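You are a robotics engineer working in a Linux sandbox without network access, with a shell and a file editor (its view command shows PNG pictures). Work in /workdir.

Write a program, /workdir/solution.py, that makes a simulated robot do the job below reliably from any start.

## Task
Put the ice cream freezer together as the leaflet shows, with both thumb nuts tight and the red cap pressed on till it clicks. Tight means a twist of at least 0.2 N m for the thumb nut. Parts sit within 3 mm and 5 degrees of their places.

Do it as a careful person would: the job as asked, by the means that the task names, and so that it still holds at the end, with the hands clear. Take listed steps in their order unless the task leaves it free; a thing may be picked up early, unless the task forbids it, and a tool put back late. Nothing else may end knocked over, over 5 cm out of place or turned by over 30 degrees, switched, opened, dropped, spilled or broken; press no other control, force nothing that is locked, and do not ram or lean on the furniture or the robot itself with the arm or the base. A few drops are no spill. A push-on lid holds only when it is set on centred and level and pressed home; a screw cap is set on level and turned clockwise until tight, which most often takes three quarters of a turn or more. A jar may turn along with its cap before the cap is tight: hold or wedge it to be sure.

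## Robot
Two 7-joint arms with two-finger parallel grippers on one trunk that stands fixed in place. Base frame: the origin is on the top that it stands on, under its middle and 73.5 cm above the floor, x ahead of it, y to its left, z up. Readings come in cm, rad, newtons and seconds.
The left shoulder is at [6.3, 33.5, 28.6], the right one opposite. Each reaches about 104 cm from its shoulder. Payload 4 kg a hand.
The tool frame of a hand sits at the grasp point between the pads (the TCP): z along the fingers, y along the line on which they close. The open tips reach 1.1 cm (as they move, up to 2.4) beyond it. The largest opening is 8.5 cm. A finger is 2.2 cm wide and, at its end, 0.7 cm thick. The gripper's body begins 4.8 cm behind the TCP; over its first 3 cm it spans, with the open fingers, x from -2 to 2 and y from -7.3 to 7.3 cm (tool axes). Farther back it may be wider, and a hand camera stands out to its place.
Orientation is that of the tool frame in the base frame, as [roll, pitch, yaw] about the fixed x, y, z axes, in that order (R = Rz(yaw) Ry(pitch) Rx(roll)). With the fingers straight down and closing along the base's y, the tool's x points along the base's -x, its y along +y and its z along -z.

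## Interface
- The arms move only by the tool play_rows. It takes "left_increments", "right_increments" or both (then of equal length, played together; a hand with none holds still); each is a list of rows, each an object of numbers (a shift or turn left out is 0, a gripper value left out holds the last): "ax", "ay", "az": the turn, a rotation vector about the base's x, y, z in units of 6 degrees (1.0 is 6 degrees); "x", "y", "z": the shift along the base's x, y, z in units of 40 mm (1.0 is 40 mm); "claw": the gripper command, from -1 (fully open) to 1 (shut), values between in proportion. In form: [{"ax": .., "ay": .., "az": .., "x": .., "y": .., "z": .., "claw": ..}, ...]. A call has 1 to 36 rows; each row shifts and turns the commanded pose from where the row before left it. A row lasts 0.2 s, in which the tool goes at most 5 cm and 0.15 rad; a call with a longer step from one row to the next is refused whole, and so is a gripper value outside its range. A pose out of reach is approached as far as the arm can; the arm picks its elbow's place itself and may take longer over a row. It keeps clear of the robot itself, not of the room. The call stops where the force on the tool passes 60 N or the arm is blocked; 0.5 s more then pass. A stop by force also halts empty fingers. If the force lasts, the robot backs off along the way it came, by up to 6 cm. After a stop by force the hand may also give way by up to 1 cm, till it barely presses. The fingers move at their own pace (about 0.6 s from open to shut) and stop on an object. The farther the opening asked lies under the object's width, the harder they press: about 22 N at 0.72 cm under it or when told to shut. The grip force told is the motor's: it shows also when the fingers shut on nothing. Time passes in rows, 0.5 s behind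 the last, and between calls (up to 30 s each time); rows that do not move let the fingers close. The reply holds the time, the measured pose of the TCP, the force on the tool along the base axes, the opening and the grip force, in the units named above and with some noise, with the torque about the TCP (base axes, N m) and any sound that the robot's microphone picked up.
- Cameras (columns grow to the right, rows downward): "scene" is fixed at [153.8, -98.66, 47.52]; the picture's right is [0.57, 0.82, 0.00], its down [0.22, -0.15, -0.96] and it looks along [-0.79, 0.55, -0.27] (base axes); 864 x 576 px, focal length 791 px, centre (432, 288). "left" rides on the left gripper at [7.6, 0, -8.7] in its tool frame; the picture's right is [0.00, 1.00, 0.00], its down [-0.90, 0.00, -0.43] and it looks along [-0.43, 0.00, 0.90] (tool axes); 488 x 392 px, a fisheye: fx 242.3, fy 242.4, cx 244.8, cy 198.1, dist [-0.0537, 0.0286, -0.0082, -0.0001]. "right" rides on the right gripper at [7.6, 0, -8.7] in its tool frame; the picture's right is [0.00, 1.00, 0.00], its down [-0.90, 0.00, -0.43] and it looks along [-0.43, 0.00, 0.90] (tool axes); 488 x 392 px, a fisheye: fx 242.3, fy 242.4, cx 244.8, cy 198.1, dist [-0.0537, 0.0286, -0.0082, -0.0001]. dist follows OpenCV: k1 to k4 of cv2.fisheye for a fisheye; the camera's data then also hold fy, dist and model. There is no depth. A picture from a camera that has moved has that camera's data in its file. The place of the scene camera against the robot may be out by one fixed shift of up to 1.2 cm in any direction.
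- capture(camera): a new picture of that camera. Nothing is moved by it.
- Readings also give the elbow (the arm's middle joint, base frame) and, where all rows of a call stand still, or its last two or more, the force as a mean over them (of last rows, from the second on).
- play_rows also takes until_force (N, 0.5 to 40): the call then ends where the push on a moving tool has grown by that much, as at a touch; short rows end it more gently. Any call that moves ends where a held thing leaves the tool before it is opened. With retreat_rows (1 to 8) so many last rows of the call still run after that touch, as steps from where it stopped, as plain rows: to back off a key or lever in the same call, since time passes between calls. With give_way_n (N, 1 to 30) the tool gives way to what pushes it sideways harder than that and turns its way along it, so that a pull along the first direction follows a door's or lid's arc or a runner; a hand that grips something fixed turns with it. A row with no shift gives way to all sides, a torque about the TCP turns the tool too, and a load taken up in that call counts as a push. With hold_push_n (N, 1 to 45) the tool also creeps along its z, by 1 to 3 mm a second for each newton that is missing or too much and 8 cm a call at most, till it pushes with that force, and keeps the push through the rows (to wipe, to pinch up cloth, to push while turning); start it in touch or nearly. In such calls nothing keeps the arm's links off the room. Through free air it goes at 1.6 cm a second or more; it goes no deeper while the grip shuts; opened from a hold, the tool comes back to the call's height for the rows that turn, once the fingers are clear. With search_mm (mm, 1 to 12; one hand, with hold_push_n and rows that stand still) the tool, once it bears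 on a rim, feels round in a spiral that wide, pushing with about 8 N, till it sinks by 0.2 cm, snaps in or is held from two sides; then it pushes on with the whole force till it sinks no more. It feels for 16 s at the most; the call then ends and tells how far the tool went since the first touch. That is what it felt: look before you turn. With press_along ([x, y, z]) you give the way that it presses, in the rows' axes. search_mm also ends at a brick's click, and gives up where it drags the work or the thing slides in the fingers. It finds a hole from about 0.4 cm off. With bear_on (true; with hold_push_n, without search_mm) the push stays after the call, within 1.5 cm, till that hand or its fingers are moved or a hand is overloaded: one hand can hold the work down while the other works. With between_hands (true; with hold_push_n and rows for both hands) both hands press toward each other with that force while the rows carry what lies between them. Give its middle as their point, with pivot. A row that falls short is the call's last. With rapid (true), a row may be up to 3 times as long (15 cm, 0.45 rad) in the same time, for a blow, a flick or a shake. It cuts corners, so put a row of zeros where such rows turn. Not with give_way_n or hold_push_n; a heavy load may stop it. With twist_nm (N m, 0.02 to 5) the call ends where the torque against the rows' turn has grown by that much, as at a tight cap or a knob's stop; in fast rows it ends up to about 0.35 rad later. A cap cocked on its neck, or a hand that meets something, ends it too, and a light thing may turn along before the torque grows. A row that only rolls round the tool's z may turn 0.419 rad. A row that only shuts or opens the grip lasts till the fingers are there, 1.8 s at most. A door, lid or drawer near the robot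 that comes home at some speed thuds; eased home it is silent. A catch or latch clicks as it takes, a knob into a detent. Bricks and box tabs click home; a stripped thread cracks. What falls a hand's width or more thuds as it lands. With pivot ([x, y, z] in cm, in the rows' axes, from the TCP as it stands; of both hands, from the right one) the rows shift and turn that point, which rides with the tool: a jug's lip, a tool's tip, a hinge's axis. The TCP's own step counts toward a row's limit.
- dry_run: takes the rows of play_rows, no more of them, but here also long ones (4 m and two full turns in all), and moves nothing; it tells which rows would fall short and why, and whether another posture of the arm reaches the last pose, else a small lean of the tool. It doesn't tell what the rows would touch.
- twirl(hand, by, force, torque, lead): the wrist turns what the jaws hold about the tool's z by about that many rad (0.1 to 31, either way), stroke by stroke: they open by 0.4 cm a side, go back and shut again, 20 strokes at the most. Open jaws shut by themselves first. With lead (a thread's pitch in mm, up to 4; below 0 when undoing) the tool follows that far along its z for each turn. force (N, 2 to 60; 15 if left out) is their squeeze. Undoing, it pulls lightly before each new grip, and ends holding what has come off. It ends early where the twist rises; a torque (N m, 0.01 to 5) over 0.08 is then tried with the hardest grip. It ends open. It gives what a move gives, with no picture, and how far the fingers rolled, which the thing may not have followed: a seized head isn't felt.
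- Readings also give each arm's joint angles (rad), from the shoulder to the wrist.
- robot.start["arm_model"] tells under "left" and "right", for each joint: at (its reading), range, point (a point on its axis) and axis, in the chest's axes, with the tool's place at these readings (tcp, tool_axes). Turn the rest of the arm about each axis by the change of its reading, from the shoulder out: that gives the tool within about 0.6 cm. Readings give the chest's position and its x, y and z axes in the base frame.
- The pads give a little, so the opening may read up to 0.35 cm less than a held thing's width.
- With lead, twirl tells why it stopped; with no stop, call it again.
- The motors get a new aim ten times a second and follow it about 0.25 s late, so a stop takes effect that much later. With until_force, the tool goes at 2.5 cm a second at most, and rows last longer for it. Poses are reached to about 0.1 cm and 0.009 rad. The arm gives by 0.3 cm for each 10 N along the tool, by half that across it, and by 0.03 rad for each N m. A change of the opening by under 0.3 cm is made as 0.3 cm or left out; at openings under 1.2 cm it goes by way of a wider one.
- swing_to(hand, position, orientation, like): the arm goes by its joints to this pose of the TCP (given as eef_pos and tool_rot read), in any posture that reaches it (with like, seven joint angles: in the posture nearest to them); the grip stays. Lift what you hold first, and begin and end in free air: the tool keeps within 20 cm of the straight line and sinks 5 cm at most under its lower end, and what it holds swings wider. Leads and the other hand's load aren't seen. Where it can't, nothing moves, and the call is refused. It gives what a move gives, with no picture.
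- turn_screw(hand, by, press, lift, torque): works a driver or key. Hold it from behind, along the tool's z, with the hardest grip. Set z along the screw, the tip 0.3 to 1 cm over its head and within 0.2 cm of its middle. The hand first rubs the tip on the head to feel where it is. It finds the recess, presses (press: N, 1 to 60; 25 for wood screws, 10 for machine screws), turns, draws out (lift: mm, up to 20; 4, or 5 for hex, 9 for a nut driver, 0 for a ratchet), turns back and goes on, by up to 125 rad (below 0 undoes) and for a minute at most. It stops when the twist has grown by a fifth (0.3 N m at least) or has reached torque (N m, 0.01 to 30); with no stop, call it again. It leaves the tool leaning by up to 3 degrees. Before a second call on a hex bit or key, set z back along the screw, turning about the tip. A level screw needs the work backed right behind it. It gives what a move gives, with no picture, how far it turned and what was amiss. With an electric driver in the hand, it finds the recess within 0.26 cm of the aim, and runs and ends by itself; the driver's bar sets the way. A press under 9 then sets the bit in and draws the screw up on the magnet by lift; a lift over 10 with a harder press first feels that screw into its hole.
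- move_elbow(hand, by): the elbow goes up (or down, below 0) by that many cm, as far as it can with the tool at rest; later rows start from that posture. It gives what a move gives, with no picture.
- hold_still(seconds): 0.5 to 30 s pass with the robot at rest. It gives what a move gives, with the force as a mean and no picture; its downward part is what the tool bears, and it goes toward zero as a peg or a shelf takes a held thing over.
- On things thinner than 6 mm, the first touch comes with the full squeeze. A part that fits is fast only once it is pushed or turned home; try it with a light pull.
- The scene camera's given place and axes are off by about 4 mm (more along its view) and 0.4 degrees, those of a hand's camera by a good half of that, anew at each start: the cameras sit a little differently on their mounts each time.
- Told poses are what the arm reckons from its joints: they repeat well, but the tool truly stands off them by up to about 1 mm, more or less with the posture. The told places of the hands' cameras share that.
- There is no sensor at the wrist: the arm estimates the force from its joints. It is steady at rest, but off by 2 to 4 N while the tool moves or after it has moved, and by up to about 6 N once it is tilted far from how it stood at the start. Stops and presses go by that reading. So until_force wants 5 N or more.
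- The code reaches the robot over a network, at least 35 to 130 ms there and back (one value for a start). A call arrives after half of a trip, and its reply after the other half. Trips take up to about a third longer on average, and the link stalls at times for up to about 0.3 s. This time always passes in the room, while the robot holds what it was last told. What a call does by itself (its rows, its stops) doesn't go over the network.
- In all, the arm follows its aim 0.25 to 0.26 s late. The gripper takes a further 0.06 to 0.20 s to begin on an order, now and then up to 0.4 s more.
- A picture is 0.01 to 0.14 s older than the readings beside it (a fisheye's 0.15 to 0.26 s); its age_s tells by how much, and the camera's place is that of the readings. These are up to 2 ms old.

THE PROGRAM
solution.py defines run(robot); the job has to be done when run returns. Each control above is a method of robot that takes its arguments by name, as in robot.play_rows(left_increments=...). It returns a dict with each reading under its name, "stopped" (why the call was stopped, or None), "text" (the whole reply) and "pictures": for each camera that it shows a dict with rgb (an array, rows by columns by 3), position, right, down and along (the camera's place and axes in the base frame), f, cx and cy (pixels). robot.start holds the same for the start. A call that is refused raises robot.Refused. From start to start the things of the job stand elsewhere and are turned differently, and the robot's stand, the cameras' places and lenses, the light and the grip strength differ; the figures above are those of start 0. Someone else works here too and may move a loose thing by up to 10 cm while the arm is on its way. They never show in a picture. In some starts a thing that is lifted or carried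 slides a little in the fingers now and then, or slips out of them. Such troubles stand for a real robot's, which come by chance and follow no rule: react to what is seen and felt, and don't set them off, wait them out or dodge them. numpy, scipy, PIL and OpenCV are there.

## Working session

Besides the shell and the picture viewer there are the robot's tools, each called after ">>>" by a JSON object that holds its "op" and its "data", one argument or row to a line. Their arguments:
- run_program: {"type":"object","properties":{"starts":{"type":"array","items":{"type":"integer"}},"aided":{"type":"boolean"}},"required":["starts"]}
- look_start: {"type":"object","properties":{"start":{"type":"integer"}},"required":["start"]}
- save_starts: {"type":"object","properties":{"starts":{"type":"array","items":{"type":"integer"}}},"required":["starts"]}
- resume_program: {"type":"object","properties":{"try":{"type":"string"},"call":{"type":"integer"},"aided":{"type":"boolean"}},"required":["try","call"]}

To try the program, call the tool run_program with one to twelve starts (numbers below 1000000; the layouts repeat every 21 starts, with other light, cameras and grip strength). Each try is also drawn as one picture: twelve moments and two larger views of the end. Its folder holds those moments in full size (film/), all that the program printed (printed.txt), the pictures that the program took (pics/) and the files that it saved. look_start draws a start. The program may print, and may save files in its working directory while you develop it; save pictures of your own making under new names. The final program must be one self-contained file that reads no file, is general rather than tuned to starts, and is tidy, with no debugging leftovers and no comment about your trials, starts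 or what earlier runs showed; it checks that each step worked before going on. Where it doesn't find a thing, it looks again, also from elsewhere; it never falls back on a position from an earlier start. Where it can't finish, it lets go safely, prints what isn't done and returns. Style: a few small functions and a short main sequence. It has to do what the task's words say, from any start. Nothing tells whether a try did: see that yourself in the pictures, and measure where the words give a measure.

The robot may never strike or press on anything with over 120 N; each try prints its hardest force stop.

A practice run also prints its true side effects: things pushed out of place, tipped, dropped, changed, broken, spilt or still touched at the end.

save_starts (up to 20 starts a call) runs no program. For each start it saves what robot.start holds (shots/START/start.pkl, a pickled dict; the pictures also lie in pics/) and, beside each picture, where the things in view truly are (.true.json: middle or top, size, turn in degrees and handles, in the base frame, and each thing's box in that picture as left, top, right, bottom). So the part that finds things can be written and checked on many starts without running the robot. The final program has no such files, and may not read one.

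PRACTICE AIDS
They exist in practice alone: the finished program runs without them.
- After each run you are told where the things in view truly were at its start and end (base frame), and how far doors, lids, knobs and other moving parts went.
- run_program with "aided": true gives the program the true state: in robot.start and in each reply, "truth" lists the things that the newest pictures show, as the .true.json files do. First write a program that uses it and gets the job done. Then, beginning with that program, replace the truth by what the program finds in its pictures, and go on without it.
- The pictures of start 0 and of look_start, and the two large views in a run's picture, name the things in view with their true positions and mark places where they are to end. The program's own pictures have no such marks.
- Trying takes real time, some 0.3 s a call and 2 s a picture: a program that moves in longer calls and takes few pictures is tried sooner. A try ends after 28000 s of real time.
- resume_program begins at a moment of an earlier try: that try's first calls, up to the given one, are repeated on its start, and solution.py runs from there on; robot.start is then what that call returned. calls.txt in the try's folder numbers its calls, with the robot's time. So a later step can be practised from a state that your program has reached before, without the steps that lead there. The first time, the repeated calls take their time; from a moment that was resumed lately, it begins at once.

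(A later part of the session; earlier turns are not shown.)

>>> {"op": "run_program", "data": {
  "starts": [66,67,68,69,70,71,72,73,74,75,76,77],
  "aided": false
}}

```text
start 66: the program ran to its end; ended at 1813 s after 664 calls; force stops 0; side effects: none; picture: runs/039_start66/film.png
truly, at the start (base frame, cm): pine freezer tub middle [48.6, -24.1, 10.0], turned 83.0 degrees; cream can middle [32.2, -10.1, 7.3], turned -3.0 degrees; dasher middle [1.5, -22.3, 2.0], turned -93.0 degrees; can lid middle [22.0, -31.3, 2.4], turned 0.0 degrees; top bridge middle [74.8, -18.5, 2.3], turned -143.0 degrees; freezer crank middle [64.9, -34.3, 4.1], turned -132.0 degrees; thumb nut middle [81.5, -38.6, 1.1], turned -46.0 degrees; thumb nut middle [90.3, -33.1, 0.8], turned -143.0 degrees; crank cap middle [32.6, -27.4, 2.1], turned -179.0 degrees; blue pastry board middle [51.0, -21.0, 0.6], turned 0.0 degrees; leaflet middle [78.0, 14.4, 13.3], turned -8.0 degrees
truly, at the end (base frame, cm): pine freezer tub middle [48.5, -24.0, 10.0], turned 82.0 degrees; cream can middle [48.6, -24.0, 8.7], turned -37.0 degrees; can lid middle [48.6, -24.0, 15.2], turned -114.0 degrees; top bridge middle [48.5, -23.9, 17.5], turned -99.0 degrees; freezer crank middle [48.1, -27.1, 21.3], turned -99.0 degrees; thumb nut middle [47.1, -33.8, 18.1], turned -22.0 degrees; thumb nut middle [50.0, -14.2, 18.1], turned 141.0 degrees; crank cap middle [48.6, -24.0, 21.2], turned 134.0 degrees; mill crank middle [43.0, 45.9, 39.7], turned to 0.0 degrees (shut 0.0, open 360.0); blue pastry board middle [51.0, -21.0, 0.6], turned 0.0 degrees; hand coffee mill middle [43.0, 52.0, 26.5], turned -90.0 degrees
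truly, parts that move: mill crank turns from 0 (shut) to 360 (open) degrees: 0 at the start, 0 to 0 on the way, 0 at the end; grounds drawer slides from 0 (shut) to 80 (open) mm: -0 at the start, -0 to -0 on the way, -0 at the end
The freezer is put together.

start 67: the program ran to its end; ended at 2004 s after 759 calls; force stops 0; side effects: none; picture: runs/039_start67/film.png
truly, at the start (base frame, cm): pine freezer tub middle [52.9, -14.7, 10.0], turned 1.0 degrees; cream can middle [49.5, -29.1, 7.3], turned -88.0 degrees; dasher middle [27.7, -17.3, 10.3], turned -52.0 degrees; can lid middle [20.2, -33.3, 2.2], turned -142.0 degrees; top bridge middle [76.8, -21.9, 2.3], turned 1.0 degrees; freezer crank middle [91.6, -31.2, 1.8], turned 54.0 degrees; thumb nut middle [74.0, -36.4, 1.3], turned 87.0 degrees; thumb nut middle [57.9, -34.1, 2.0], turned -108.0 degrees; crank cap middle [37.8, -25.5, 2.1], turned -174.0 degrees; blue pastry board middle [52.9, -18.7, 0.6], turned 1.0 degrees; leaflet middle [74.3, 16.3, 13.3], turned 7.0 degrees
truly, at the end (base frame, cm): pine freezer tub middle [52.5, -14.6, 10.0], turned -1.0 degrees; cream can middle [52.4, -14.6, 8.7], turned -105.0 degrees; dasher middle [52.4, -14.7, 12.1], turned -1.0 degrees; can lid middle [52.4, -14.6, 15.2], turned -135.0 degrees; top bridge middle [52.5, -14.6, 17.5], turned -1.0 degrees; freezer crank middle [55.7, -14.7, 21.3], turned -1.0 degrees; thumb nut middle [42.6, -14.4, 18.1], turned 93.0 degrees; thumb nut middle [62.4, -14.8, 18.1], turned -108.0 degrees; crank cap middle [52.4, -14.7, 21.2], turned -155.0 degrees; blue pastry board middle [52.9, -18.7, 0.6], turned 1.0 degrees; hand coffee mill middle [43.0, 52.0, 26.5], turned -90.0 degrees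; leaflet middle [74.3, 16.3, 13.3], turned 7.0 degrees; green cutting board middle [51.0, -11.5, -14.5], turned 0.0 degrees
truly, parts that move: grounds drawer slides from 0 (shut) to 80 (open) mm: -0 at the start, -0 to -0 on the way, -0 at the end; mill crank turns from 0 (shut) to 360 (open) degrees: 0 at the start, 0 to 0 on the way, 0 at the end
bridge: the fingers did not close on it as they should; trying again
The freezer is put together.

start 68: the program ran to its end; ended at 1787 s after 642 calls; force stops 0; side effects: none; picture: runs/039_start68/film.png
truly, at the start (base frame, cm): pine freezer tub middle [64.0, -11.6, 10.0], turned 5.0 degrees; cream can middle [38.9, -20.6, 7.3], turned 154.0 degrees; dasher middle [26.8, -8.1, 10.3], turned 150.0 degrees; can lid middle [16.4, -23.5, 2.4], turned 180.0 degrees; top bridge middle [73.3, -25.3, 2.3], turned -2.0 degrees; freezer crank middle [81.7, -36.3, 4.1], turned -91.0 degrees; thumb nut middle [62.5, -39.5, 1.3], turned -111.0 degrees; thumb nut middle [56.9, -33.5, 2.0], turned 165.0 degrees; crank cap middle [41.9, -29.1, 2.1], turned -20.0 degrees; leaflet middle [66.5, 15.5, 13.3], turned -16.0 degrees; blue pastry board middle [49.6, -21.0, 0.6], turned -2.0 degrees; mill crank middle [43.0, 45.9, 39.7], turned to 0.0 degrees (shut 0.0, open 360.0)
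truly, at the end (base frame, cm): pine freezer tub middle [64.2, -13.7, 10.0], turned -14.0 degrees; cream can middle [64.3, -13.7, 8.7], turned 67.0 degrees; dasher middle [64.3, -13.6, 12.1], turned 167.0 degrees; can lid middle [64.3, -13.7, 15.2], turned 101.0 degrees; top bridge middle [64.2, -13.6, 17.5], turned -14.0 degrees; freezer crank middle [67.4, -14.4, 21.3], turned -13.0 degrees; thumb nut middle [73.8, -16.1, 18.1], turned -137.0 degrees; thumb nut middle [54.6, -11.3, 18.1], turned 147.0 degrees; crank cap middle [64.3, -13.6, 21.2], turned 39.0 degrees; mill crank middle [43.0, 45.9, 39.7], turned to 0.0 degrees (shut 0.0, open 360.0); blue pastry board middle [49.6, -21.0, 0.6], turned -2.0 degrees; leaflet middle [66.5, 15.5, 13.3], turned -16.0 degrees; hand coffee mill middle [43.0, 52.0, 26.5], turned -90.0 degrees; grounds drawer middle [40.7, 52.0, 19.8], slid to -0.0 (shut 0.0, open 8.0)
truly, parts that move: mill crank turns from 0 (shut) to 360 (open) degrees: 0 at the start, 0 to 0 on the way, 0 at the end; grounds drawer slides from 0 (shut) to 80 (open) mm: -0 at the start, -0 to -0 on the way, -0 at the end
first thumb nut: the tub was not where it had been; trying again
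The freezer is put together.

start 69: the program ran to its end; ended at 1796 s after 659 calls; force stops 0; side effects: none; picture: runs/039_start69/film.png
truly, at the start (base frame, cm): pine freezer tub middle [50.4, -16.6, 10.0], turned -2.0 degrees; cream can middle [31.3, -19.3, 7.3], turned -2.0 degrees; dasher middle [29.7, -6.3, 10.3], turned 171.0 degrees; can lid middle [10.7, -16.0, 1.8], turned -120.0 degrees; top bridge middle [75.5, -24.9, 2.3], turned 161.0 degrees; freezer crank middle [90.5, -35.4, 1.3], turned -79.0 degrees; thumb nut middle [65.8, -36.8, 2.0], turned 51.0 degrees; thumb nut middle [51.2, -38.2, 1.2], turned 130.0 degrees; crank cap middle [45.5, -31.0, 2.1], turned 74.0 degrees; leaflet middle [75.0, 12.9, 13.3], turned 1.0 degrees; blue pastry board middle [50.3, -20.5, 0.6], turned -2.0 degrees
truly, at the end (base frame, cm): pine freezer tub middle [50.0, -16.5, 10.0], turned -3.0 degrees; cream can middle [49.9, -16.5, 8.7], turned -35.0 degrees; dasher middle [49.8, -16.6, 12.1], turned 178.0 degrees; can lid middle [49.9, -16.6, 15.2], turned 116.0 degrees; top bridge middle [49.9, -16.6, 17.5], turned 177.0 degrees; freezer crank middle [53.1, -16.8, 21.3], turned -3.0 degrees; thumb nut middle [59.9, -16.9, 18.1], turned 41.0 degrees; thumb nut middle [40.1, -16.0, 18.1], turned -137.0 degrees; crank cap middle [49.8, -16.6, 21.3], turned 74.0 degrees; mill crank middle [43.0, 45.9, 39.7], turned to 0.0 degrees (shut 0.0, open 360.0); blue pastry board middle [50.3, -20.5, 0.6], turned -2.0 degrees; hand coffee mill middle [43.0, 52.0, 26.5], turned -90.0 degrees; leaflet middle [75.0, 12.9, 13.3], turned 1.0 degrees
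truly, parts that move: mill crank turns from 0 (shut) to 360 (open) degrees: 0 at the start, 0 to 0 on the way, 0 at the end; grounds drawer slides from 0 (shut) to 80 (open) mm: -0 at the start, -0 to -0 on the way, -0 at the end
red cap: the fingers did not close on it as they should; trying again
The freezer is put together.

start 70: the program ran to its end; ended at 1610 s after 601 calls; force stops 0; side effects: none; picture: runs/039_start70/film.png
truly, at the start (base frame, cm): pine freezer tub middle [49.9, -19.5, 10.0], turned -88.0 degrees; cream can middle [32.5, -20.7, 7.3], turned -3.0 degrees; dasher middle [18.3, -14.9, 10.3], turned -79.0 degrees; can lid middle [24.3, -34.5, 2.4], turned -22.0 degrees; top bridge middle [83.6, -24.2, 2.3], turned -27.0 degrees; freezer crank middle [81.2, -36.1, 4.1], turned 65.0 degrees; thumb nut middle [72.1, -14.5, 2.0], turned 10.0 degrees; thumb nut middle [45.8, -36.0, 2.0], turned 50.0 degrees; crank cap middle [32.9, -29.3, 2.1], turned -7.0 degrees; leaflet middle [73.6, 14.3, 13.3], turned 10.0 degrees; blue pastry board middle [49.1, -21.0, 0.6], turned -2.0 degrees; mill crank middle [43.0, 45.9, 39.7], turned to 0.0 degrees (shut 0.0, open 360.0)
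truly, at the end (base frame, cm): pine freezer tub middle [49.5, -19.6, 10.0], turned -93.0 degrees; cream can middle [49.4, -19.6, 8.7], turned -25.0 degrees; dasher middle [49.4, -19.6, 12.1], turned -92.0 degrees; can lid middle [49.4, -19.6, 15.2], turned -77.0 degrees; top bridge middle [49.4, -19.5, 17.5], turned -93.0 degrees; freezer crank middle [49.6, -16.4, 21.3], turned 88.0 degrees; thumb nut middle [49.0, -29.5, 18.1], turned -31.0 degrees; thumb nut middle [49.9, -9.7, 18.1], turned 48.0 degrees; crank cap middle [49.4, -19.6, 21.2], turned 1.0 degrees; mill crank middle [43.0, 45.9, 39.7], turned to 0.0 degrees (shut 0.0, open 360.0); blue pastry board middle [49.1, -21.0, 0.6], turned -2.0 degrees; hand coffee mill middle [43.0, 52.0, 26.5], turned -90.0 degrees
truly, parts that move: mill crank turns from 0 (shut) to 360 (open) degrees: 0 at the start, 0 to 0 on the way, 0 at the end; grounds drawer slides from 0 (shut) to 80 (open) mm: -0 at the start, -0 to -0 on the way, -0 at the end
lid: it slipped out of the fingers; trying again
The freezer is put together.

start 71: the program ran to its end; ended at 2178 s after 827 calls; force stops 0; side effects: none; picture: runs/039_start71/film.png
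truly, at the start (base frame, cm): pine freezer tub middle [52.3, -17.4, 10.0], turned 0.0 degrees; cream can middle [33.4, -18.0, 7.3], turned 90.0 degrees; dasher middle [19.5, -17.3, 10.3], turned 154.0 degrees; can lid middle [17.6, -34.5, 2.2], turned -102.0 degrees; top bridge middle [87.9, -26.3, 2.3], turned 88.0 degrees; freezer crank middle [71.6, -37.4, 4.1], turned 6.0 degrees; thumb nut middle [76.2, -31.5, 2.0], turned -169.0 degrees; thumb nut middle [73.7, -19.6, 2.0], turned 37.0 degrees; crank cap middle [42.7, -28.3, 2.1], turned 170.0 degrees; leaflet middle [75.8, 12.8, 13.3], turned -1.0 degrees; blue pastry board middle [52.3, -21.4, 0.6], turned 0.0 degrees
truly, at the end (base frame, cm): pine freezer tub middle [51.9, -17.1, 10.0], turned -1.0 degrees; cream can middle [51.9, -17.0, 8.7], turned 55.0 degrees; dasher middle [51.9, -16.9, 12.1], turned 179.0 degrees; can lid middle [51.9, -17.0, 15.2], turned 156.0 degrees; top bridge middle [51.9, -17.0, 17.5], turned 179.0 degrees; freezer crank middle [55.2, -16.9, 21.3], turned -1.0 degrees; thumb nut middle [61.8, -17.3, 18.1], turned 163.0 degrees; thumb nut middle [42.0, -16.8, 18.1], turned 41.0 degrees; crank cap middle [51.9, -16.9, 21.2], turned -134.0 degrees; mill crank middle [43.0, 45.9, 39.7], turned to 0.0 degrees (shut 0.0, open 360.0); blue pastry board middle [52.3, -21.4, 0.6], turned 0.0 degrees; hand coffee mill middle [43.0, 52.0, 26.5], turned -90.0 degrees
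truly, parts that move: mill crank turns from 0 (shut) to 360 (open) degrees: 0 at the start, 0 to 0 on the way, 0 at the end; grounds drawer slides from 0 (shut) to 80 (open) mm: -0 at the start, -0 to -0 on the way, -0 at the end
first thumb nut: it slipped out of the fingers; trying again
first thumb nut: it slipped out of the fingers; trying again
first thumb nut: it slipped out of the fingers; trying again
red cap: it slipped out of the fingers; trying again
The freezer is put together.

start 72: the program ran to its end; ended at 1536 s after 565 calls; force stops 0; side effects: none; picture: runs/039_start72/film.png
truly, at the start (base frame, cm): pine freezer tub middle [51.2, -17.1, 10.0], turned 0.0 degrees; cream can middle [32.2, -20.7, 7.3], turned 0.0 degrees; dasher middle [29.6, -9.6, 10.3], turned -29.0 degrees; can lid middle [30.9, -32.6, 2.4], turned 75.0 degrees; top bridge middle [76.8, -19.6, 2.3], turned 170.0 degrees; freezer crank middle [77.9, -31.7, 4.1], turned -134.0 degrees; thumb nut middle [48.4, -36.9, 2.0], turned 162.0 degrees; thumb nut middle [63.3, -34.7, 2.0], turned 159.0 degrees; crank cap middle [40.1, -28.6, 2.1], turned -119.0 degrees; leaflet middle [75.1, 11.9, 13.3], turned 1.0 degrees; blue pastry board middle [51.2, -21.1, 0.6], turned 0.0 degrees
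truly, at the end (base frame, cm): pine freezer tub middle [50.8, -17.2, 10.0], turned -3.0 degrees; cream can middle [50.8, -17.3, 8.7], turned -43.0 degrees; dasher middle [50.8, -17.3, 12.1], turned -3.0 degrees; can lid middle [50.7, -17.3, 15.2], turned 29.0 degrees; top bridge middle [50.8, -17.3, 17.5], turned 177.0 degrees; freezer crank middle [47.6, -17.2, 21.3], turned 178.0 degrees; thumb nut middle [40.9, -16.7, 18.1], turned 176.0 degrees; thumb nut middle [60.7, -17.7, 18.1], turned 173.0 degrees; crank cap middle [50.8, -17.4, 21.2], turned -96.0 degrees; mill crank middle [43.0, 45.9, 39.7], turned to 0.0 degrees (shut 0.0, open 360.0); blue pastry board middle [51.2, -21.1, 0.6], turned 0.0 degrees; hand coffee mill middle [43.0, 52.0, 26.5], turned -90.0 degrees; leaflet middle [75.1, 11.9, 13.3], turned 1.0 degrees
truly, parts that move: mill crank turns from 0 (shut) to 360 (open) degrees: 0 at the start, 0 to 0 on the way, 0 at the end; grounds drawer slides from 0 (shut) to 80 (open) mm: -0 at the start, -0 to -0 on the way, -0 at the end
second thumb nut: it slipped out of the fingers; trying again
The freezer is put together.

start 73: the program ran to its end; ended at 1668 s after 633 calls; force stops 0; side effects: none; picture: runs/039_start73/film.png
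truly, at the start (base frame, cm): pine freezer tub middle [55.2, -17.3, 10.0], turned 2.0 degrees; cream can middle [36.6, -30.1, 7.3], turned -28.0 degrees; dasher middle [24.2, -14.9, 10.3], turned 163.0 degrees; can lid middle [18.1, -32.5, 2.1], turned 99.0 degrees; top bridge middle [84.6, -16.1, 2.3], turned 23.0 degrees; freezer crank middle [87.7, -31.3, 4.1], turned -91.0 degrees; thumb nut middle [64.4, -34.8, 2.0], turned 60.0 degrees; thumb nut middle [75.9, -36.4, 2.0], turned -13.0 degrees; crank cap middle [52.6, -28.9, 2.1], turned 38.0 degrees; mill crank middle [43.0, 45.9, 39.7], turned to 0.0 degrees (shut 0.0, open 360.0); leaflet middle [70.2, 14.5, 13.3], turned -12.0 degrees; blue pastry board middle [55.3, -21.3, 0.6], turned 2.0 degrees
truly, at the end (base frame, cm): pine freezer tub middle [54.8, -17.3, 10.0], turned 1.0 degrees; cream can middle [54.7, -17.3, 8.7], turned -40.0 degrees; dasher middle [54.6, -17.3, 12.1], turned -178.0 degrees; can lid middle [54.6, -17.3, 15.2], turned 81.0 degrees; top bridge middle [54.7, -17.2, 17.5], turned 1.0 degrees; freezer crank middle [57.9, -17.2, 21.3], turned 2.0 degrees; thumb nut middle [64.7, -17.0, 18.1], turned 61.0 degrees; thumb nut middle [44.9, -17.6, 18.1], turned 7.0 degrees; crank cap middle [54.6, -17.3, 21.2], turned 8.0 degrees; mill crank middle [43.0, 45.9, 39.7], turned to 0.0 degrees (shut 0.0, open 360.0); blue pastry board middle [55.3, -21.3, 0.6], turned 2.0 degrees; hand coffee mill middle [43.0, 52.0, 26.5], turned -90.0 degrees; grounds drawer middle [40.7, 52.0, 19.8], slid to -0.0 (shut 0.0, open 8.0); leaflet middle [70.2, 14.5, 13.3], turned -12.0 degrees
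truly, parts that move: mill crank turns from 0 (shut) to 360 (open) degrees: 0 at the start, 0 to 0 on the way, 0 at the end; grounds drawer slides from 0 (shut) to 80 (open) mm: -0 at the start, -0 to -0 on the way, -0 at the end
The freezer is put together.

start 74: the program ran to its end; ended at 1562 s after 579 calls; force stops 0; side effects: none; picture: runs/039_start74/film.png
truly, at the start (base frame, cm): pine freezer tub middle [50.6, -16.6, 10.0], turned -1.0 degrees; cream can middle [31.5, -19.7, 7.3], turned -1.0 degrees; dasher middle [15.4, -9.8, 10.3], turned -52.0 degrees; can lid middle [23.2, -33.4, 2.4], turned 46.0 degrees; top bridge middle [87.6, -30.6, 2.2], turned -7.0 degrees; freezer crank middle [48.6, -35.5, 4.1], turned 99.0 degrees; thumb nut middle [74.5, -18.4, 2.0], turned -58.0 degrees; thumb nut middle [80.4, -17.3, 2.0], turned 70.0 degrees; crank cap middle [34.6, -10.4, 2.1], turned 3.0 degrees; mill crank middle [43.0, 45.9, 39.7], turned to 0.0 degrees (shut 0.0, open 360.0); blue pastry board middle [50.5, -20.6, 0.6], turned -1.0 degrees; leaflet middle [73.0, 15.3, 13.3], turned -4.0 degrees
truly, at the end (base frame, cm): pine freezer tub middle [50.5, -16.5, 10.0], turned -1.0 degrees; cream can middle [50.5, -16.5, 8.7], turned -32.0 degrees; dasher middle [50.5, -16.4, 12.1], turned 179.0 degrees; can lid middle [50.4, -16.5, 15.2], turned -16.0 degrees; top bridge middle [50.4, -16.4, 17.5], turned 179.0 degrees; freezer crank middle [47.2, -16.4, 21.3], turned 179.0 degrees; thumb nut middle [40.6, -16.3, 18.1], turned -60.0 degrees; thumb nut middle [60.4, -16.7, 18.1], turned 53.0 degrees; crank cap middle [50.5, -16.4, 21.2], turned 0.0 degrees; mill crank middle [43.0, 45.9, 39.7], turned to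 0.0 degrees (shut 0.0, open 360.0); blue pastry board middle [50.5, -20.6, 0.6], turned -1.0 degrees; hand coffee mill middle [43.0, 52.0, 26.5], turned -90.0 degrees; grounds drawer middle [40.8, 52.0, 19.8], slid to -0.0 (shut 0.0, open 8.0)
truly, parts that move: mill crank turns from 0 (shut) to 360 (open) degrees: 0 at the start, 0 to 0 on the way, 0 at the end; grounds drawer slides from 0 (shut) to 80 (open) mm: -0 at the start, -0 to -0 on the way, -0 at the end
The freezer is put together.

start 75: the program ran to its end; ended at 1568 s after 589 calls; force stops 0; side effects: none; picture: runs/039_start75/film.png
truly, at the start (base frame, cm): pine freezer tub middle [47.6, -14.4, 10.0], turned 92.0 degrees; cream can middle [29.7, -20.4, 7.3], turned 1.0 degrees; dasher middle [24.2, -9.6, 10.3], turned 73.0 degrees; can lid middle [11.2, -20.2, 2.1], turned 91.0 degrees; top bridge middle [69.7, -19.4, 2.3], turned -156.0 degrees; freezer crank middle [74.6, -31.5, 4.1], turned 89.0 degrees; thumb nut middle [51.4, -35.8, 2.0], turned 148.0 degrees; thumb nut middle [42.8, -34.5, 2.0], turned -114.0 degrees; crank cap middle [36.1, -31.3, 2.1], turned -93.0 degrees; leaflet middle [68.8, 13.7, 13.3], turned -13.0 degrees; blue pastry board middle [48.7, -20.5, 0.6], turned 1.0 degrees
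truly, at the end (base frame, cm): pine freezer tub middle [47.6, -14.5, 10.0], turned 90.0 degrees; cream can middle [47.7, -14.6, 8.7], turned -25.0 degrees; dasher middle [47.6, -14.6, 12.1], turned 91.0 degrees; can lid middle [47.6, -14.6, 15.2], turned 75.0 degrees; top bridge middle [47.6, -14.5, 17.5], turned -89.0 degrees; freezer crank middle [47.6, -11.4, 21.3], turned 90.0 degrees; thumb nut middle [47.7, -24.4, 18.1], turned 149.0 degrees; thumb nut middle [47.5, -4.6, 18.1], turned -103.0 degrees; crank cap middle [47.7, -14.6, 21.2], turned -68.0 degrees; mill crank middle [38.0, 45.9, 39.7], turned to 0.0 degrees (shut 0.0, open 360.0); blue pastry board middle [48.7, -20.5, 0.6], turned 1.0 degrees; hand coffee mill middle [38.0, 52.0, 26.5], turned -90.0 degrees; grounds drawer middle [35.7, 52.0, 19.8], slid to -0.0 (shut 0.0, open 8.0); mortar middle [66.0, 49.0, 20.3], turned 90.0 degrees; leaflet middle [68.8, 13.7, 13.3], turned -13.0 degrees
truly, parts that move: grounds drawer slides from 0 (shut) to 80 (open) mm: -0 at the start, -0 to -0 on the way, -0 at the end; mill crank turns from 0 (shut) to 360 (open) degrees: 0 at the start, 0 to 0 on the way, 0 at the end
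The freezer is put together.

start 76: the program ran to its end; ended at 1701 s after 688 calls; force stops 0; side effects: none; picture: runs/039_start76/film.png
truly, at the start (base frame, cm): pine freezer tub middle [54.5, -23.7, 10.0], turned 177.0 degrees; cream can middle [36.1, -24.7, 7.3], turned -93.0 degrees; dasher middle [29.9, -7.7, 10.3], turned -63.0 degrees; can lid middle [22.9, -34.1, 2.4], turned -83.0 degrees; top bridge middle [75.5, -15.6, 2.3], turned -66.0 degrees; freezer crank middle [85.7, -32.8, 4.1], turned 88.0 degrees; thumb nut middle [71.9, -36.9, 2.0], turned 178.0 degrees; thumb nut middle [49.6, -36.9, 2.0], turned -160.0 degrees; crank cap middle [38.5, -10.1, 2.1], turned 153.0 degrees; blue pastry board middle [52.6, -20.6, 0.6], turned 0.0 degrees; leaflet middle [70.7, 14.1, 13.3], turned 20.0 degrees; mill crank middle [43.0, 45.9, 39.7], turned to 0.0 degrees (shut 0.0, open 360.0)
truly, at the end (base frame, cm): pine freezer tub middle [54.0, -22.9, 10.0], turned 175.0 degrees; cream can middle [54.1, -23.0, 8.7], turned -136.0 degrees; dasher middle [54.1, -22.9, 12.1], turned 175.0 degrees; can lid middle [54.1, -23.0, 15.2], turned -152.0 degrees; top bridge middle [54.0, -23.0, 17.5], turned -5.0 degrees; freezer crank middle [85.8, -32.8, 4.1], turned 88.0 degrees; thumb nut middle [44.2, -22.1, 18.1], turned 158.0 degrees; thumb nut middle [69.4, -8.4, 2.0], turned -14.0 degrees; crank cap middle [38.5, -10.1, 2.1], turned 153.0 degrees; mill crank middle [43.0, 45.9, 39.7], turned to 0.0 degrees (shut 0.0, open 360.0); blue pastry board middle [52.7, -20.6, 0.6], turned 0.0 degrees; hand coffee mill middle [43.0, 52.0, 26.5], turned -90.0 degrees; leaflet middle [70.7, 14.1, 13.3], turned 20.0 degrees;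 grounds drawer middle [40.7, 52.0, 19.8], slid to -0.0 (shut 0.0, open 8.0)
truly, parts that move: mill crank turns from 0 (shut) to 360 (open) degrees: 0 at the start, 0 to 0 on the way, 0 at the end; grounds drawer slides from 0 (shut) to 80 (open) mm: -0 at the start, -0 to -0 on the way, -0 at the end
first thumb nut: it slipped out of the fingers; trying again
first thumb nut: it would not go into its place; trying again
first thumb nut: it slipped out of the fingers; trying again
second thumb nut: it slipped out of the fingers; trying again
second thumb nut: there is no free way for the arm; trying again
second thumb nut: there is no free way for the arm; trying again
second thumb nut: there is no free way for the arm; trying again
second thumb nut: there is no free way for the arm; trying again
second thumb nut: there is no free way for the arm; trying again
second thumb nut: there is no free way for the arm; trying again
second thumb nut: there is no free way for the arm; trying again
second thumb nut: there is no free way for the arm; trying again
second thumb nut: there is no free way for the arm; trying again
second thumb nut: there is no free way for the arm; trying again
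second thumb nut: there is no free way for the arm; trying again
second thumb nut: there is no free way for the arm; trying again
second thumb nut: there is no free way for the arm; trying again
second thumb nut: there is no free way for the arm; trying again
second thumb nut: there is no free way for the arm; trying again
second thumb nut: there is no free way for the arm; trying again
second thumb nut: there is no free way for the arm; trying again
Stopped, as all tries with the second thumb nut went wrong. Not fitted: second thumb nut, crank, red cap.

start 77: the program ran to its end; ended at 1601 s after 582 calls; force stops 0; side effects: none; picture: runs/039_start77/film.png
truly, at the start (base frame, cm): pine freezer tub middle [56.8, -14.7, 10.0], turned 0.0 degrees; cream can middle [38.9, -19.1, 7.3], turned -94.0 degrees; dasher middle [39.4, -34.4, 10.3], turned -115.0 degrees; can lid middle [26.1, -14.8, 2.4], turned -4.0 degrees; top bridge middle [83.7, -15.7, 2.3], turned 48.0 degrees; freezer crank middle [76.8, -32.8, 4.1], turned 91.0 degrees; thumb nut middle [69.8, -33.7, 2.0], turned -117.0 degrees; thumb nut middle [61.8, -36.4, 1.1], turned 12.0 degrees; crank cap middle [45.3, -26.9, 2.1], turned -96.0 degrees; mill crank middle [43.0, 45.9, 39.7], turned to 0.0 degrees (shut 0.0, open 360.0); leaflet middle [74.2, 13.8, 13.3], turned 4.0 degrees
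truly, at the end (base frame, cm): pine freezer tub middle [56.7, -14.7, 10.0], turned -3.0 degrees; cream can middle [56.7, -14.8, 8.7], turned -123.0 degrees; dasher middle [56.7, -14.8, 12.1], turned 177.0 degrees; can lid middle [56.7, -14.7, 15.2], turned -35.0 degrees; top bridge middle [56.7, -14.8, 17.5], turned 177.0 degrees; freezer crank middle [53.5, -14.6, 21.3], turned 177.0 degrees; thumb nut middle [66.6, -15.2, 18.1], turned -122.0 degrees; thumb nut middle [46.8, -14.1, 18.1], turned 73.0 degrees; crank cap middle [56.7, -14.8, 21.2], turned -84.0 degrees; mill crank middle [43.0, 45.9, 39.7], turned to 0.0 degrees (shut 0.0, open 360.0); blue pastry board middle [56.8, -18.7, 0.6], turned 0.0 degrees; hand coffee mill middle [43.0, 52.0, 26.5], turned -90.0 degrees; grounds drawer middle [40.7, 52.0, 19.8], slid to -0.0 (shut 0.0, open 8.0); leaflet middle [74.2, 13.8, 13.3], turned 4.0 degrees
truly, parts that move: mill crank turns from 0 (shut) to 360 (open) degrees: 0 at the start, 0 to 0 on the way, 0 at the end; grounds drawer slides from 0 (shut) to 80 (open) mm: -0 at the start, -0 to -0 on the way, -0 at the end
The freezer is put together.
```

```bash
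cd /workdir; ls runs/039_start76 runs/039_start76/film; ls runs/039_start76/pics | wc -l; tail -75 runs/039_start76/calls.txt | cut -c1-170
```

```text
runs/039_start76:
calls.txt
film
film.png
pics
printed.txt
solution.py

runs/039_start76/film:
00_0s.png
01_50s.png
02_126s.png
03_179s.png
04_260s.png
05_374s.png
06_520s.png
07_719s.png
08_993s.png
09_1207s.png
10_1474s.png
11_1701s.png
280
614 1477.2 s play_rows
615 1478.2 s hold_still
616 1478.2 s capture
617 1481.1 s play_rows
618 1482.2 s hold_still
619 1482.2 s capture
620 1490.0 s play_rows
621 1492.5 s play_rows
622 1497.2 s swing_to
623 1498.8 s swing_to
624 1503.6 s swing_to
625 1511.2 s play_rows
626 1512.3 s hold_still
627 1512.3 s capture
628 1515.5 s play_rows
629 1517.7 s play_rows
630 1518.8 s play_rows
631 1524.6 s play_rows
632 1525.6 s hold_still
633 1525.7 s capture
634 1529.4 s play_rows
635 1530.8 s play_rows
636 1535.8 s play_rows
637 1545.7 s play_rows
638 1547.4 s move_elbow
639 1551.6 s play_rows
640 1552.4 s move_elbow
641 1560.4 s play_rows
642 1561.3 s play_rows
643 1563.3 s play_rows
644 1565.7 s play_rows
645 1569.3 s swing_to
646 1570.9 s swing_to
647 1574.6 s swing_to
648 1580.9 s play_rows
649 1582.0 s hold_still
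650 1582.0 s capture
651 1584.2 s play_rows
652 1589.5 s swing_to
653 1596.2 s play_rows
654 1597.3 s hold_still
655 1597.3 s capture
656 1599.3 s play_rows
657 1600.3 s hold_still
658 1600.4 s capture
659 1605.4 s play_rows
660 1607.8 s play_rows
661 1611.8 s swing_to
662 1618.9 s play_rows
663 1619.9 s hold_still
664 1620.0 s capture
665 1623.1 s play_rows
666 1624.9 s play_rows
667 1626.0 s play_rows
668 1627.8 s play_rows
669 1628.8 s hold_still
670 1628.8 s capture
671 1631.5 s play_rows
672 1636.1 s play_rows
673 1639.4 s play_rows
674 1643.0 s play_rows
675 1644.2 s move_elbow
676 1653.2 s play_rows
677 1658.5 s move_elbow
678 1666.5 s play_rows
679 1668.0 s play_rows
680 1670.0 s play_rows
681 1676.1 s play_rows
682 1678.3 s play_rows
683 1683.8 s play_rows
684 1685.9 s play_rows
685 1691.3 s play_rows
686 1693.7 s play_rows
687 1699.2 s play_rows
688 1701.1 s play_rows
```

View /workdir/runs/039_start76/film.png

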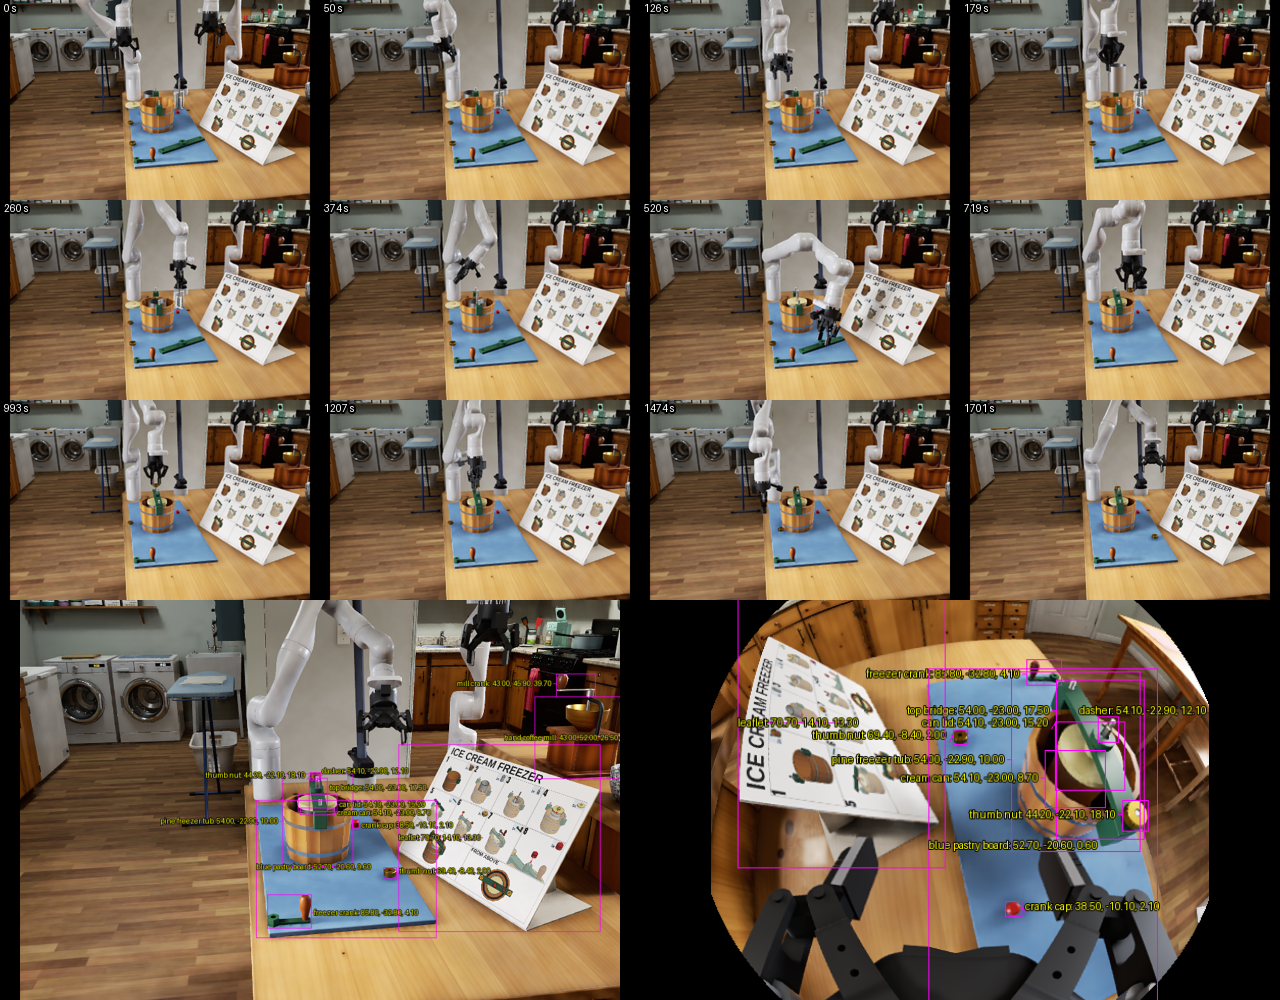

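```bash
cd /workdir; cat dev/probe.py; cat dev/mock.py; ls runs/039_start76/pics | tail -8; cat runs/039_start76/pics/$(ls runs/039_start76/pics | grep json | tail -1) | head -c 700
```

```text
"""Helpers for resume_program: a Fitter in the state of a traced picture, on the real robot."""
from mock import *
import tracer
def live(robot,run,i):
    f=fitter_at(run,i); r=tracer.Robot(robot); tracer.S['arm']=f.arm
    f.arm.robot=r; f.arm.reply=robot.start
    return f
def state(f,tag=''):
    a=f.arm; print(tag,'at',a.tool[:3,3].round(1),'q',a.read('joint angles'),'model',a.posture(a.tool),'elbow',a.read('elbow').round(0),'F',a.read('contact_force'))
from dv import *
class Mock:
    class Refused(Exception): pass
    def __init__(s,start=0): s.start=pickle.load(open(f'/workdir/shots/{start%21}/start.pkl','rb'))
def set_tool(arm,T,opening=None,joints=None):
    arm.reply=dict(arm.reply); arm.reply['right_eef_pos']=T[:3,3].tolist(); arm.reply['right_tool_rot']=Rotation.from_matrix(T[:3,:3]).as_euler('xyz').tolist()
    arm.reply['right_joint angles']=(arm.posture(T) if joints is None else joints).tolist()
    if opening is not None: arm.reply['right_grip_width']=opening
def fitter_at(run,i):
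    """Fitter in the state of picture i (things as known at the NEXT picture if there is one)."""
    tr=trace(run); e=tr[i]; f=Fitter(Mock(int(run.split('start')[1])))
    for t in f.mover.things+[f.mover.board]: t.pose=e['things'][t.name]
    set_tool(f.arm,e['tool'],e['opening']); f.scout.mount[:]=e['mount']
    f.by={t.name:t for t in f.mover.things}
    if e['held']: f.mover.held=f.by[e['held']]; f.mover.in_hand=e['in_hand']
    return f
710_right.json
710_right.png
713_right.json
713_right.png
719_right.json
719_right.png
725_right.json
725_right.png
{"position": [75.97, -13.5, 13.84], "right": [-0.3486, -0.9236, -0.1595], "down": [-0.7588, 0.1783, 0.6265], "along": [-0.5502, 0.3395, -0.763], "f": 242.3, "cx": 244.8, "cy": 198.1, "fy": 242.4, "dist": [-0.0537, 0.0286, -0.0082, -0.0001], "model": "fisheye", "age_s": 0.21}
```

```bash
cd /workdir; cat > solution.py <<'E'
import numpy as np, pickle
def run(robot):
    s=robot.start
    for k in ('time_s','right_eef_pos','right_tool_rot','right_joint angles','right_elbow','right_grip_width'): print(k,s[k])
    pickle.dump({k:v for k,v in s.items() if k!='pictures'},open('state.pkl','wb'))
E
```

```text
(no output)
```

>>> {"op": "resume_program", "data": {
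  "try": "039_start76",
  "call": 680
}}

```text
start 76: the program ran to its end; ended at 1670 s after 0 calls; force stops 0; side effects: none; picture: runs/040_start76/film.png
truly, at the start (base frame, cm): pine freezer tub middle [54.5, -23.7, 10.0], turned 177.0 degrees; cream can middle [36.1, -24.7, 7.3], turned -93.0 degrees; dasher middle [29.9, -7.7, 10.3], turned -63.0 degrees; can lid middle [22.9, -34.1, 2.4], turned -83.0 degrees; top bridge middle [75.5, -15.6, 2.3], turned -66.0 degrees; freezer crank middle [85.7, -32.8, 4.1], turned 88.0 degrees; thumb nut middle [71.9, -36.9, 2.0], turned 178.0 degrees; thumb nut middle [49.6, -36.9, 2.0], turned -160.0 degrees; crank cap middle [38.5, -10.1, 2.1], turned 153.0 degrees; blue pastry board middle [52.6, -20.6, 0.6], turned 0.0 degrees; leaflet middle [70.7, 14.1, 13.3], turned 20.0 degrees; mill crank middle [43.0, 45.9, 39.7], turned to 0.0 degrees (shut 0.0, open 360.0)
truly, at the end (base frame, cm): pine freezer tub middle [54.0, -22.9, 10.0], turned 175.0 degrees; cream can middle [54.1, -23.0, 8.7], turned -136.0 degrees; dasher middle [54.1, -22.9, 12.1], turned 175.0 degrees; can lid middle [54.1, -23.0, 15.2], turned -152.0 degrees; top bridge middle [54.0, -23.0, 17.5], turned -5.0 degrees; freezer crank middle [85.8, -32.8, 4.1], turned 88.0 degrees; thumb nut middle [44.2, -22.1, 18.1], turned 158.0 degrees; thumb nut middle [69.4, -8.4, 2.0], turned -14.0 degrees; crank cap middle [38.5, -10.1, 2.1], turned 153.0 degrees; blue pastry board middle [52.7, -20.6, 0.6], turned 0.0 degrees; leaflet middle [70.7, 14.1, 13.3], turned 20.0 degrees; mill crank middle [43.0, 45.9, 39.7], turned to 0.0 degrees (shut 0.0, open 360.0); hand coffee mill middle [43.0, 52.0, 26.5], turned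 -90.0 degrees; grounds drawer middle [40.7, 52.0, 19.8], slid to -0.0 (shut 0.0, open 8.0)
truly, parts that move: mill crank turns from 0 (shut) to 360 (open) degrees: 0 at the start, 0 to 0 on the way, 0 at the end; grounds drawer slides from 0 (shut) to 80 (open) mm: -0 at the start, -0 to -0 on the way, -0 at the end
time_s 1670.0
right_eef_pos [63.1, -7.28, 8.31]
right_tool_rot [-3.112, -0.871, -0.218]
right_joint angles [1.297, 1.052, 0.925, 1.869, 0.408, -0.044, -1.536]
right_elbow [16.82, 2.21, 48.99]
right_grip_width 4.2
```

>>> {"op": "resume_program", "data": {
  "try": "039_start76",
  "call": 688
}}

```text
start 76: the program ran to its end; ended at 1701 s after 0 calls; force stops 0; side effects: none; picture: runs/041_start76/film.png
truly, at the start (base frame, cm): pine freezer tub middle [54.5, -23.7, 10.0], turned 177.0 degrees; cream can middle [36.1, -24.7, 7.3], turned -93.0 degrees; dasher middle [29.9, -7.7, 10.3], turned -63.0 degrees; can lid middle [22.9, -34.1, 2.4], turned -83.0 degrees; top bridge middle [75.5, -15.6, 2.3], turned -66.0 degrees; freezer crank middle [85.7, -32.8, 4.1], turned 88.0 degrees; thumb nut middle [71.9, -36.9, 2.0], turned 178.0 degrees; thumb nut middle [49.6, -36.9, 2.0], turned -160.0 degrees; crank cap middle [38.5, -10.1, 2.1], turned 153.0 degrees; blue pastry board middle [52.6, -20.6, 0.6], turned 0.0 degrees; leaflet middle [70.7, 14.1, 13.3], turned 20.0 degrees; mill crank middle [43.0, 45.9, 39.7], turned to 0.0 degrees (shut 0.0, open 360.0)
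truly, at the end (base frame, cm): pine freezer tub middle [54.0, -22.9, 10.0], turned 175.0 degrees; cream can middle [54.1, -23.0, 8.7], turned -136.0 degrees; dasher middle [54.1, -22.9, 12.1], turned 175.0 degrees; can lid middle [54.1, -23.0, 15.2], turned -152.0 degrees; top bridge middle [54.0, -23.0, 17.5], turned -5.0 degrees; freezer crank middle [85.8, -32.8, 4.1], turned 88.0 degrees; thumb nut middle [44.2, -22.1, 18.1], turned 158.0 degrees; thumb nut middle [69.4, -8.4, 2.0], turned -14.0 degrees; crank cap middle [38.5, -10.1, 2.1], turned 153.0 degrees; mill crank middle [43.0, 45.9, 39.7], turned to 0.0 degrees (shut 0.0, open 360.0); blue pastry board middle [52.7, -20.6, 0.6], turned 0.0 degrees; hand coffee mill middle [43.0, 52.0, 26.5], turned -90.0 degrees; leaflet middle [70.7, 14.1, 13.3], turned 20.0 degrees; grounds drawer middle [40.7, 52.0, 19.8], slid to -0.0 (shut 0.0, open 8.0)
truly, parts that move: mill crank turns from 0 (shut) to 360 (open) degrees: 0 at the start, 0 to 0 on the way, 0 at the end; grounds drawer slides from 0 (shut) to 80 (open) mm: -0 at the start, -0 to -0 on the way, -0 at the end
time_s 1701.1
right_eef_pos [42.27, -3.4, 26.48]
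right_tool_rot [-3.119, -0.867, -0.209]
right_joint angles [2.051, 0.565, 1.227, 2.037, 0.494, 0.555, -1.569]
right_elbow [-3.78, -12.09, 63.79]
right_grip_width 8.53
```

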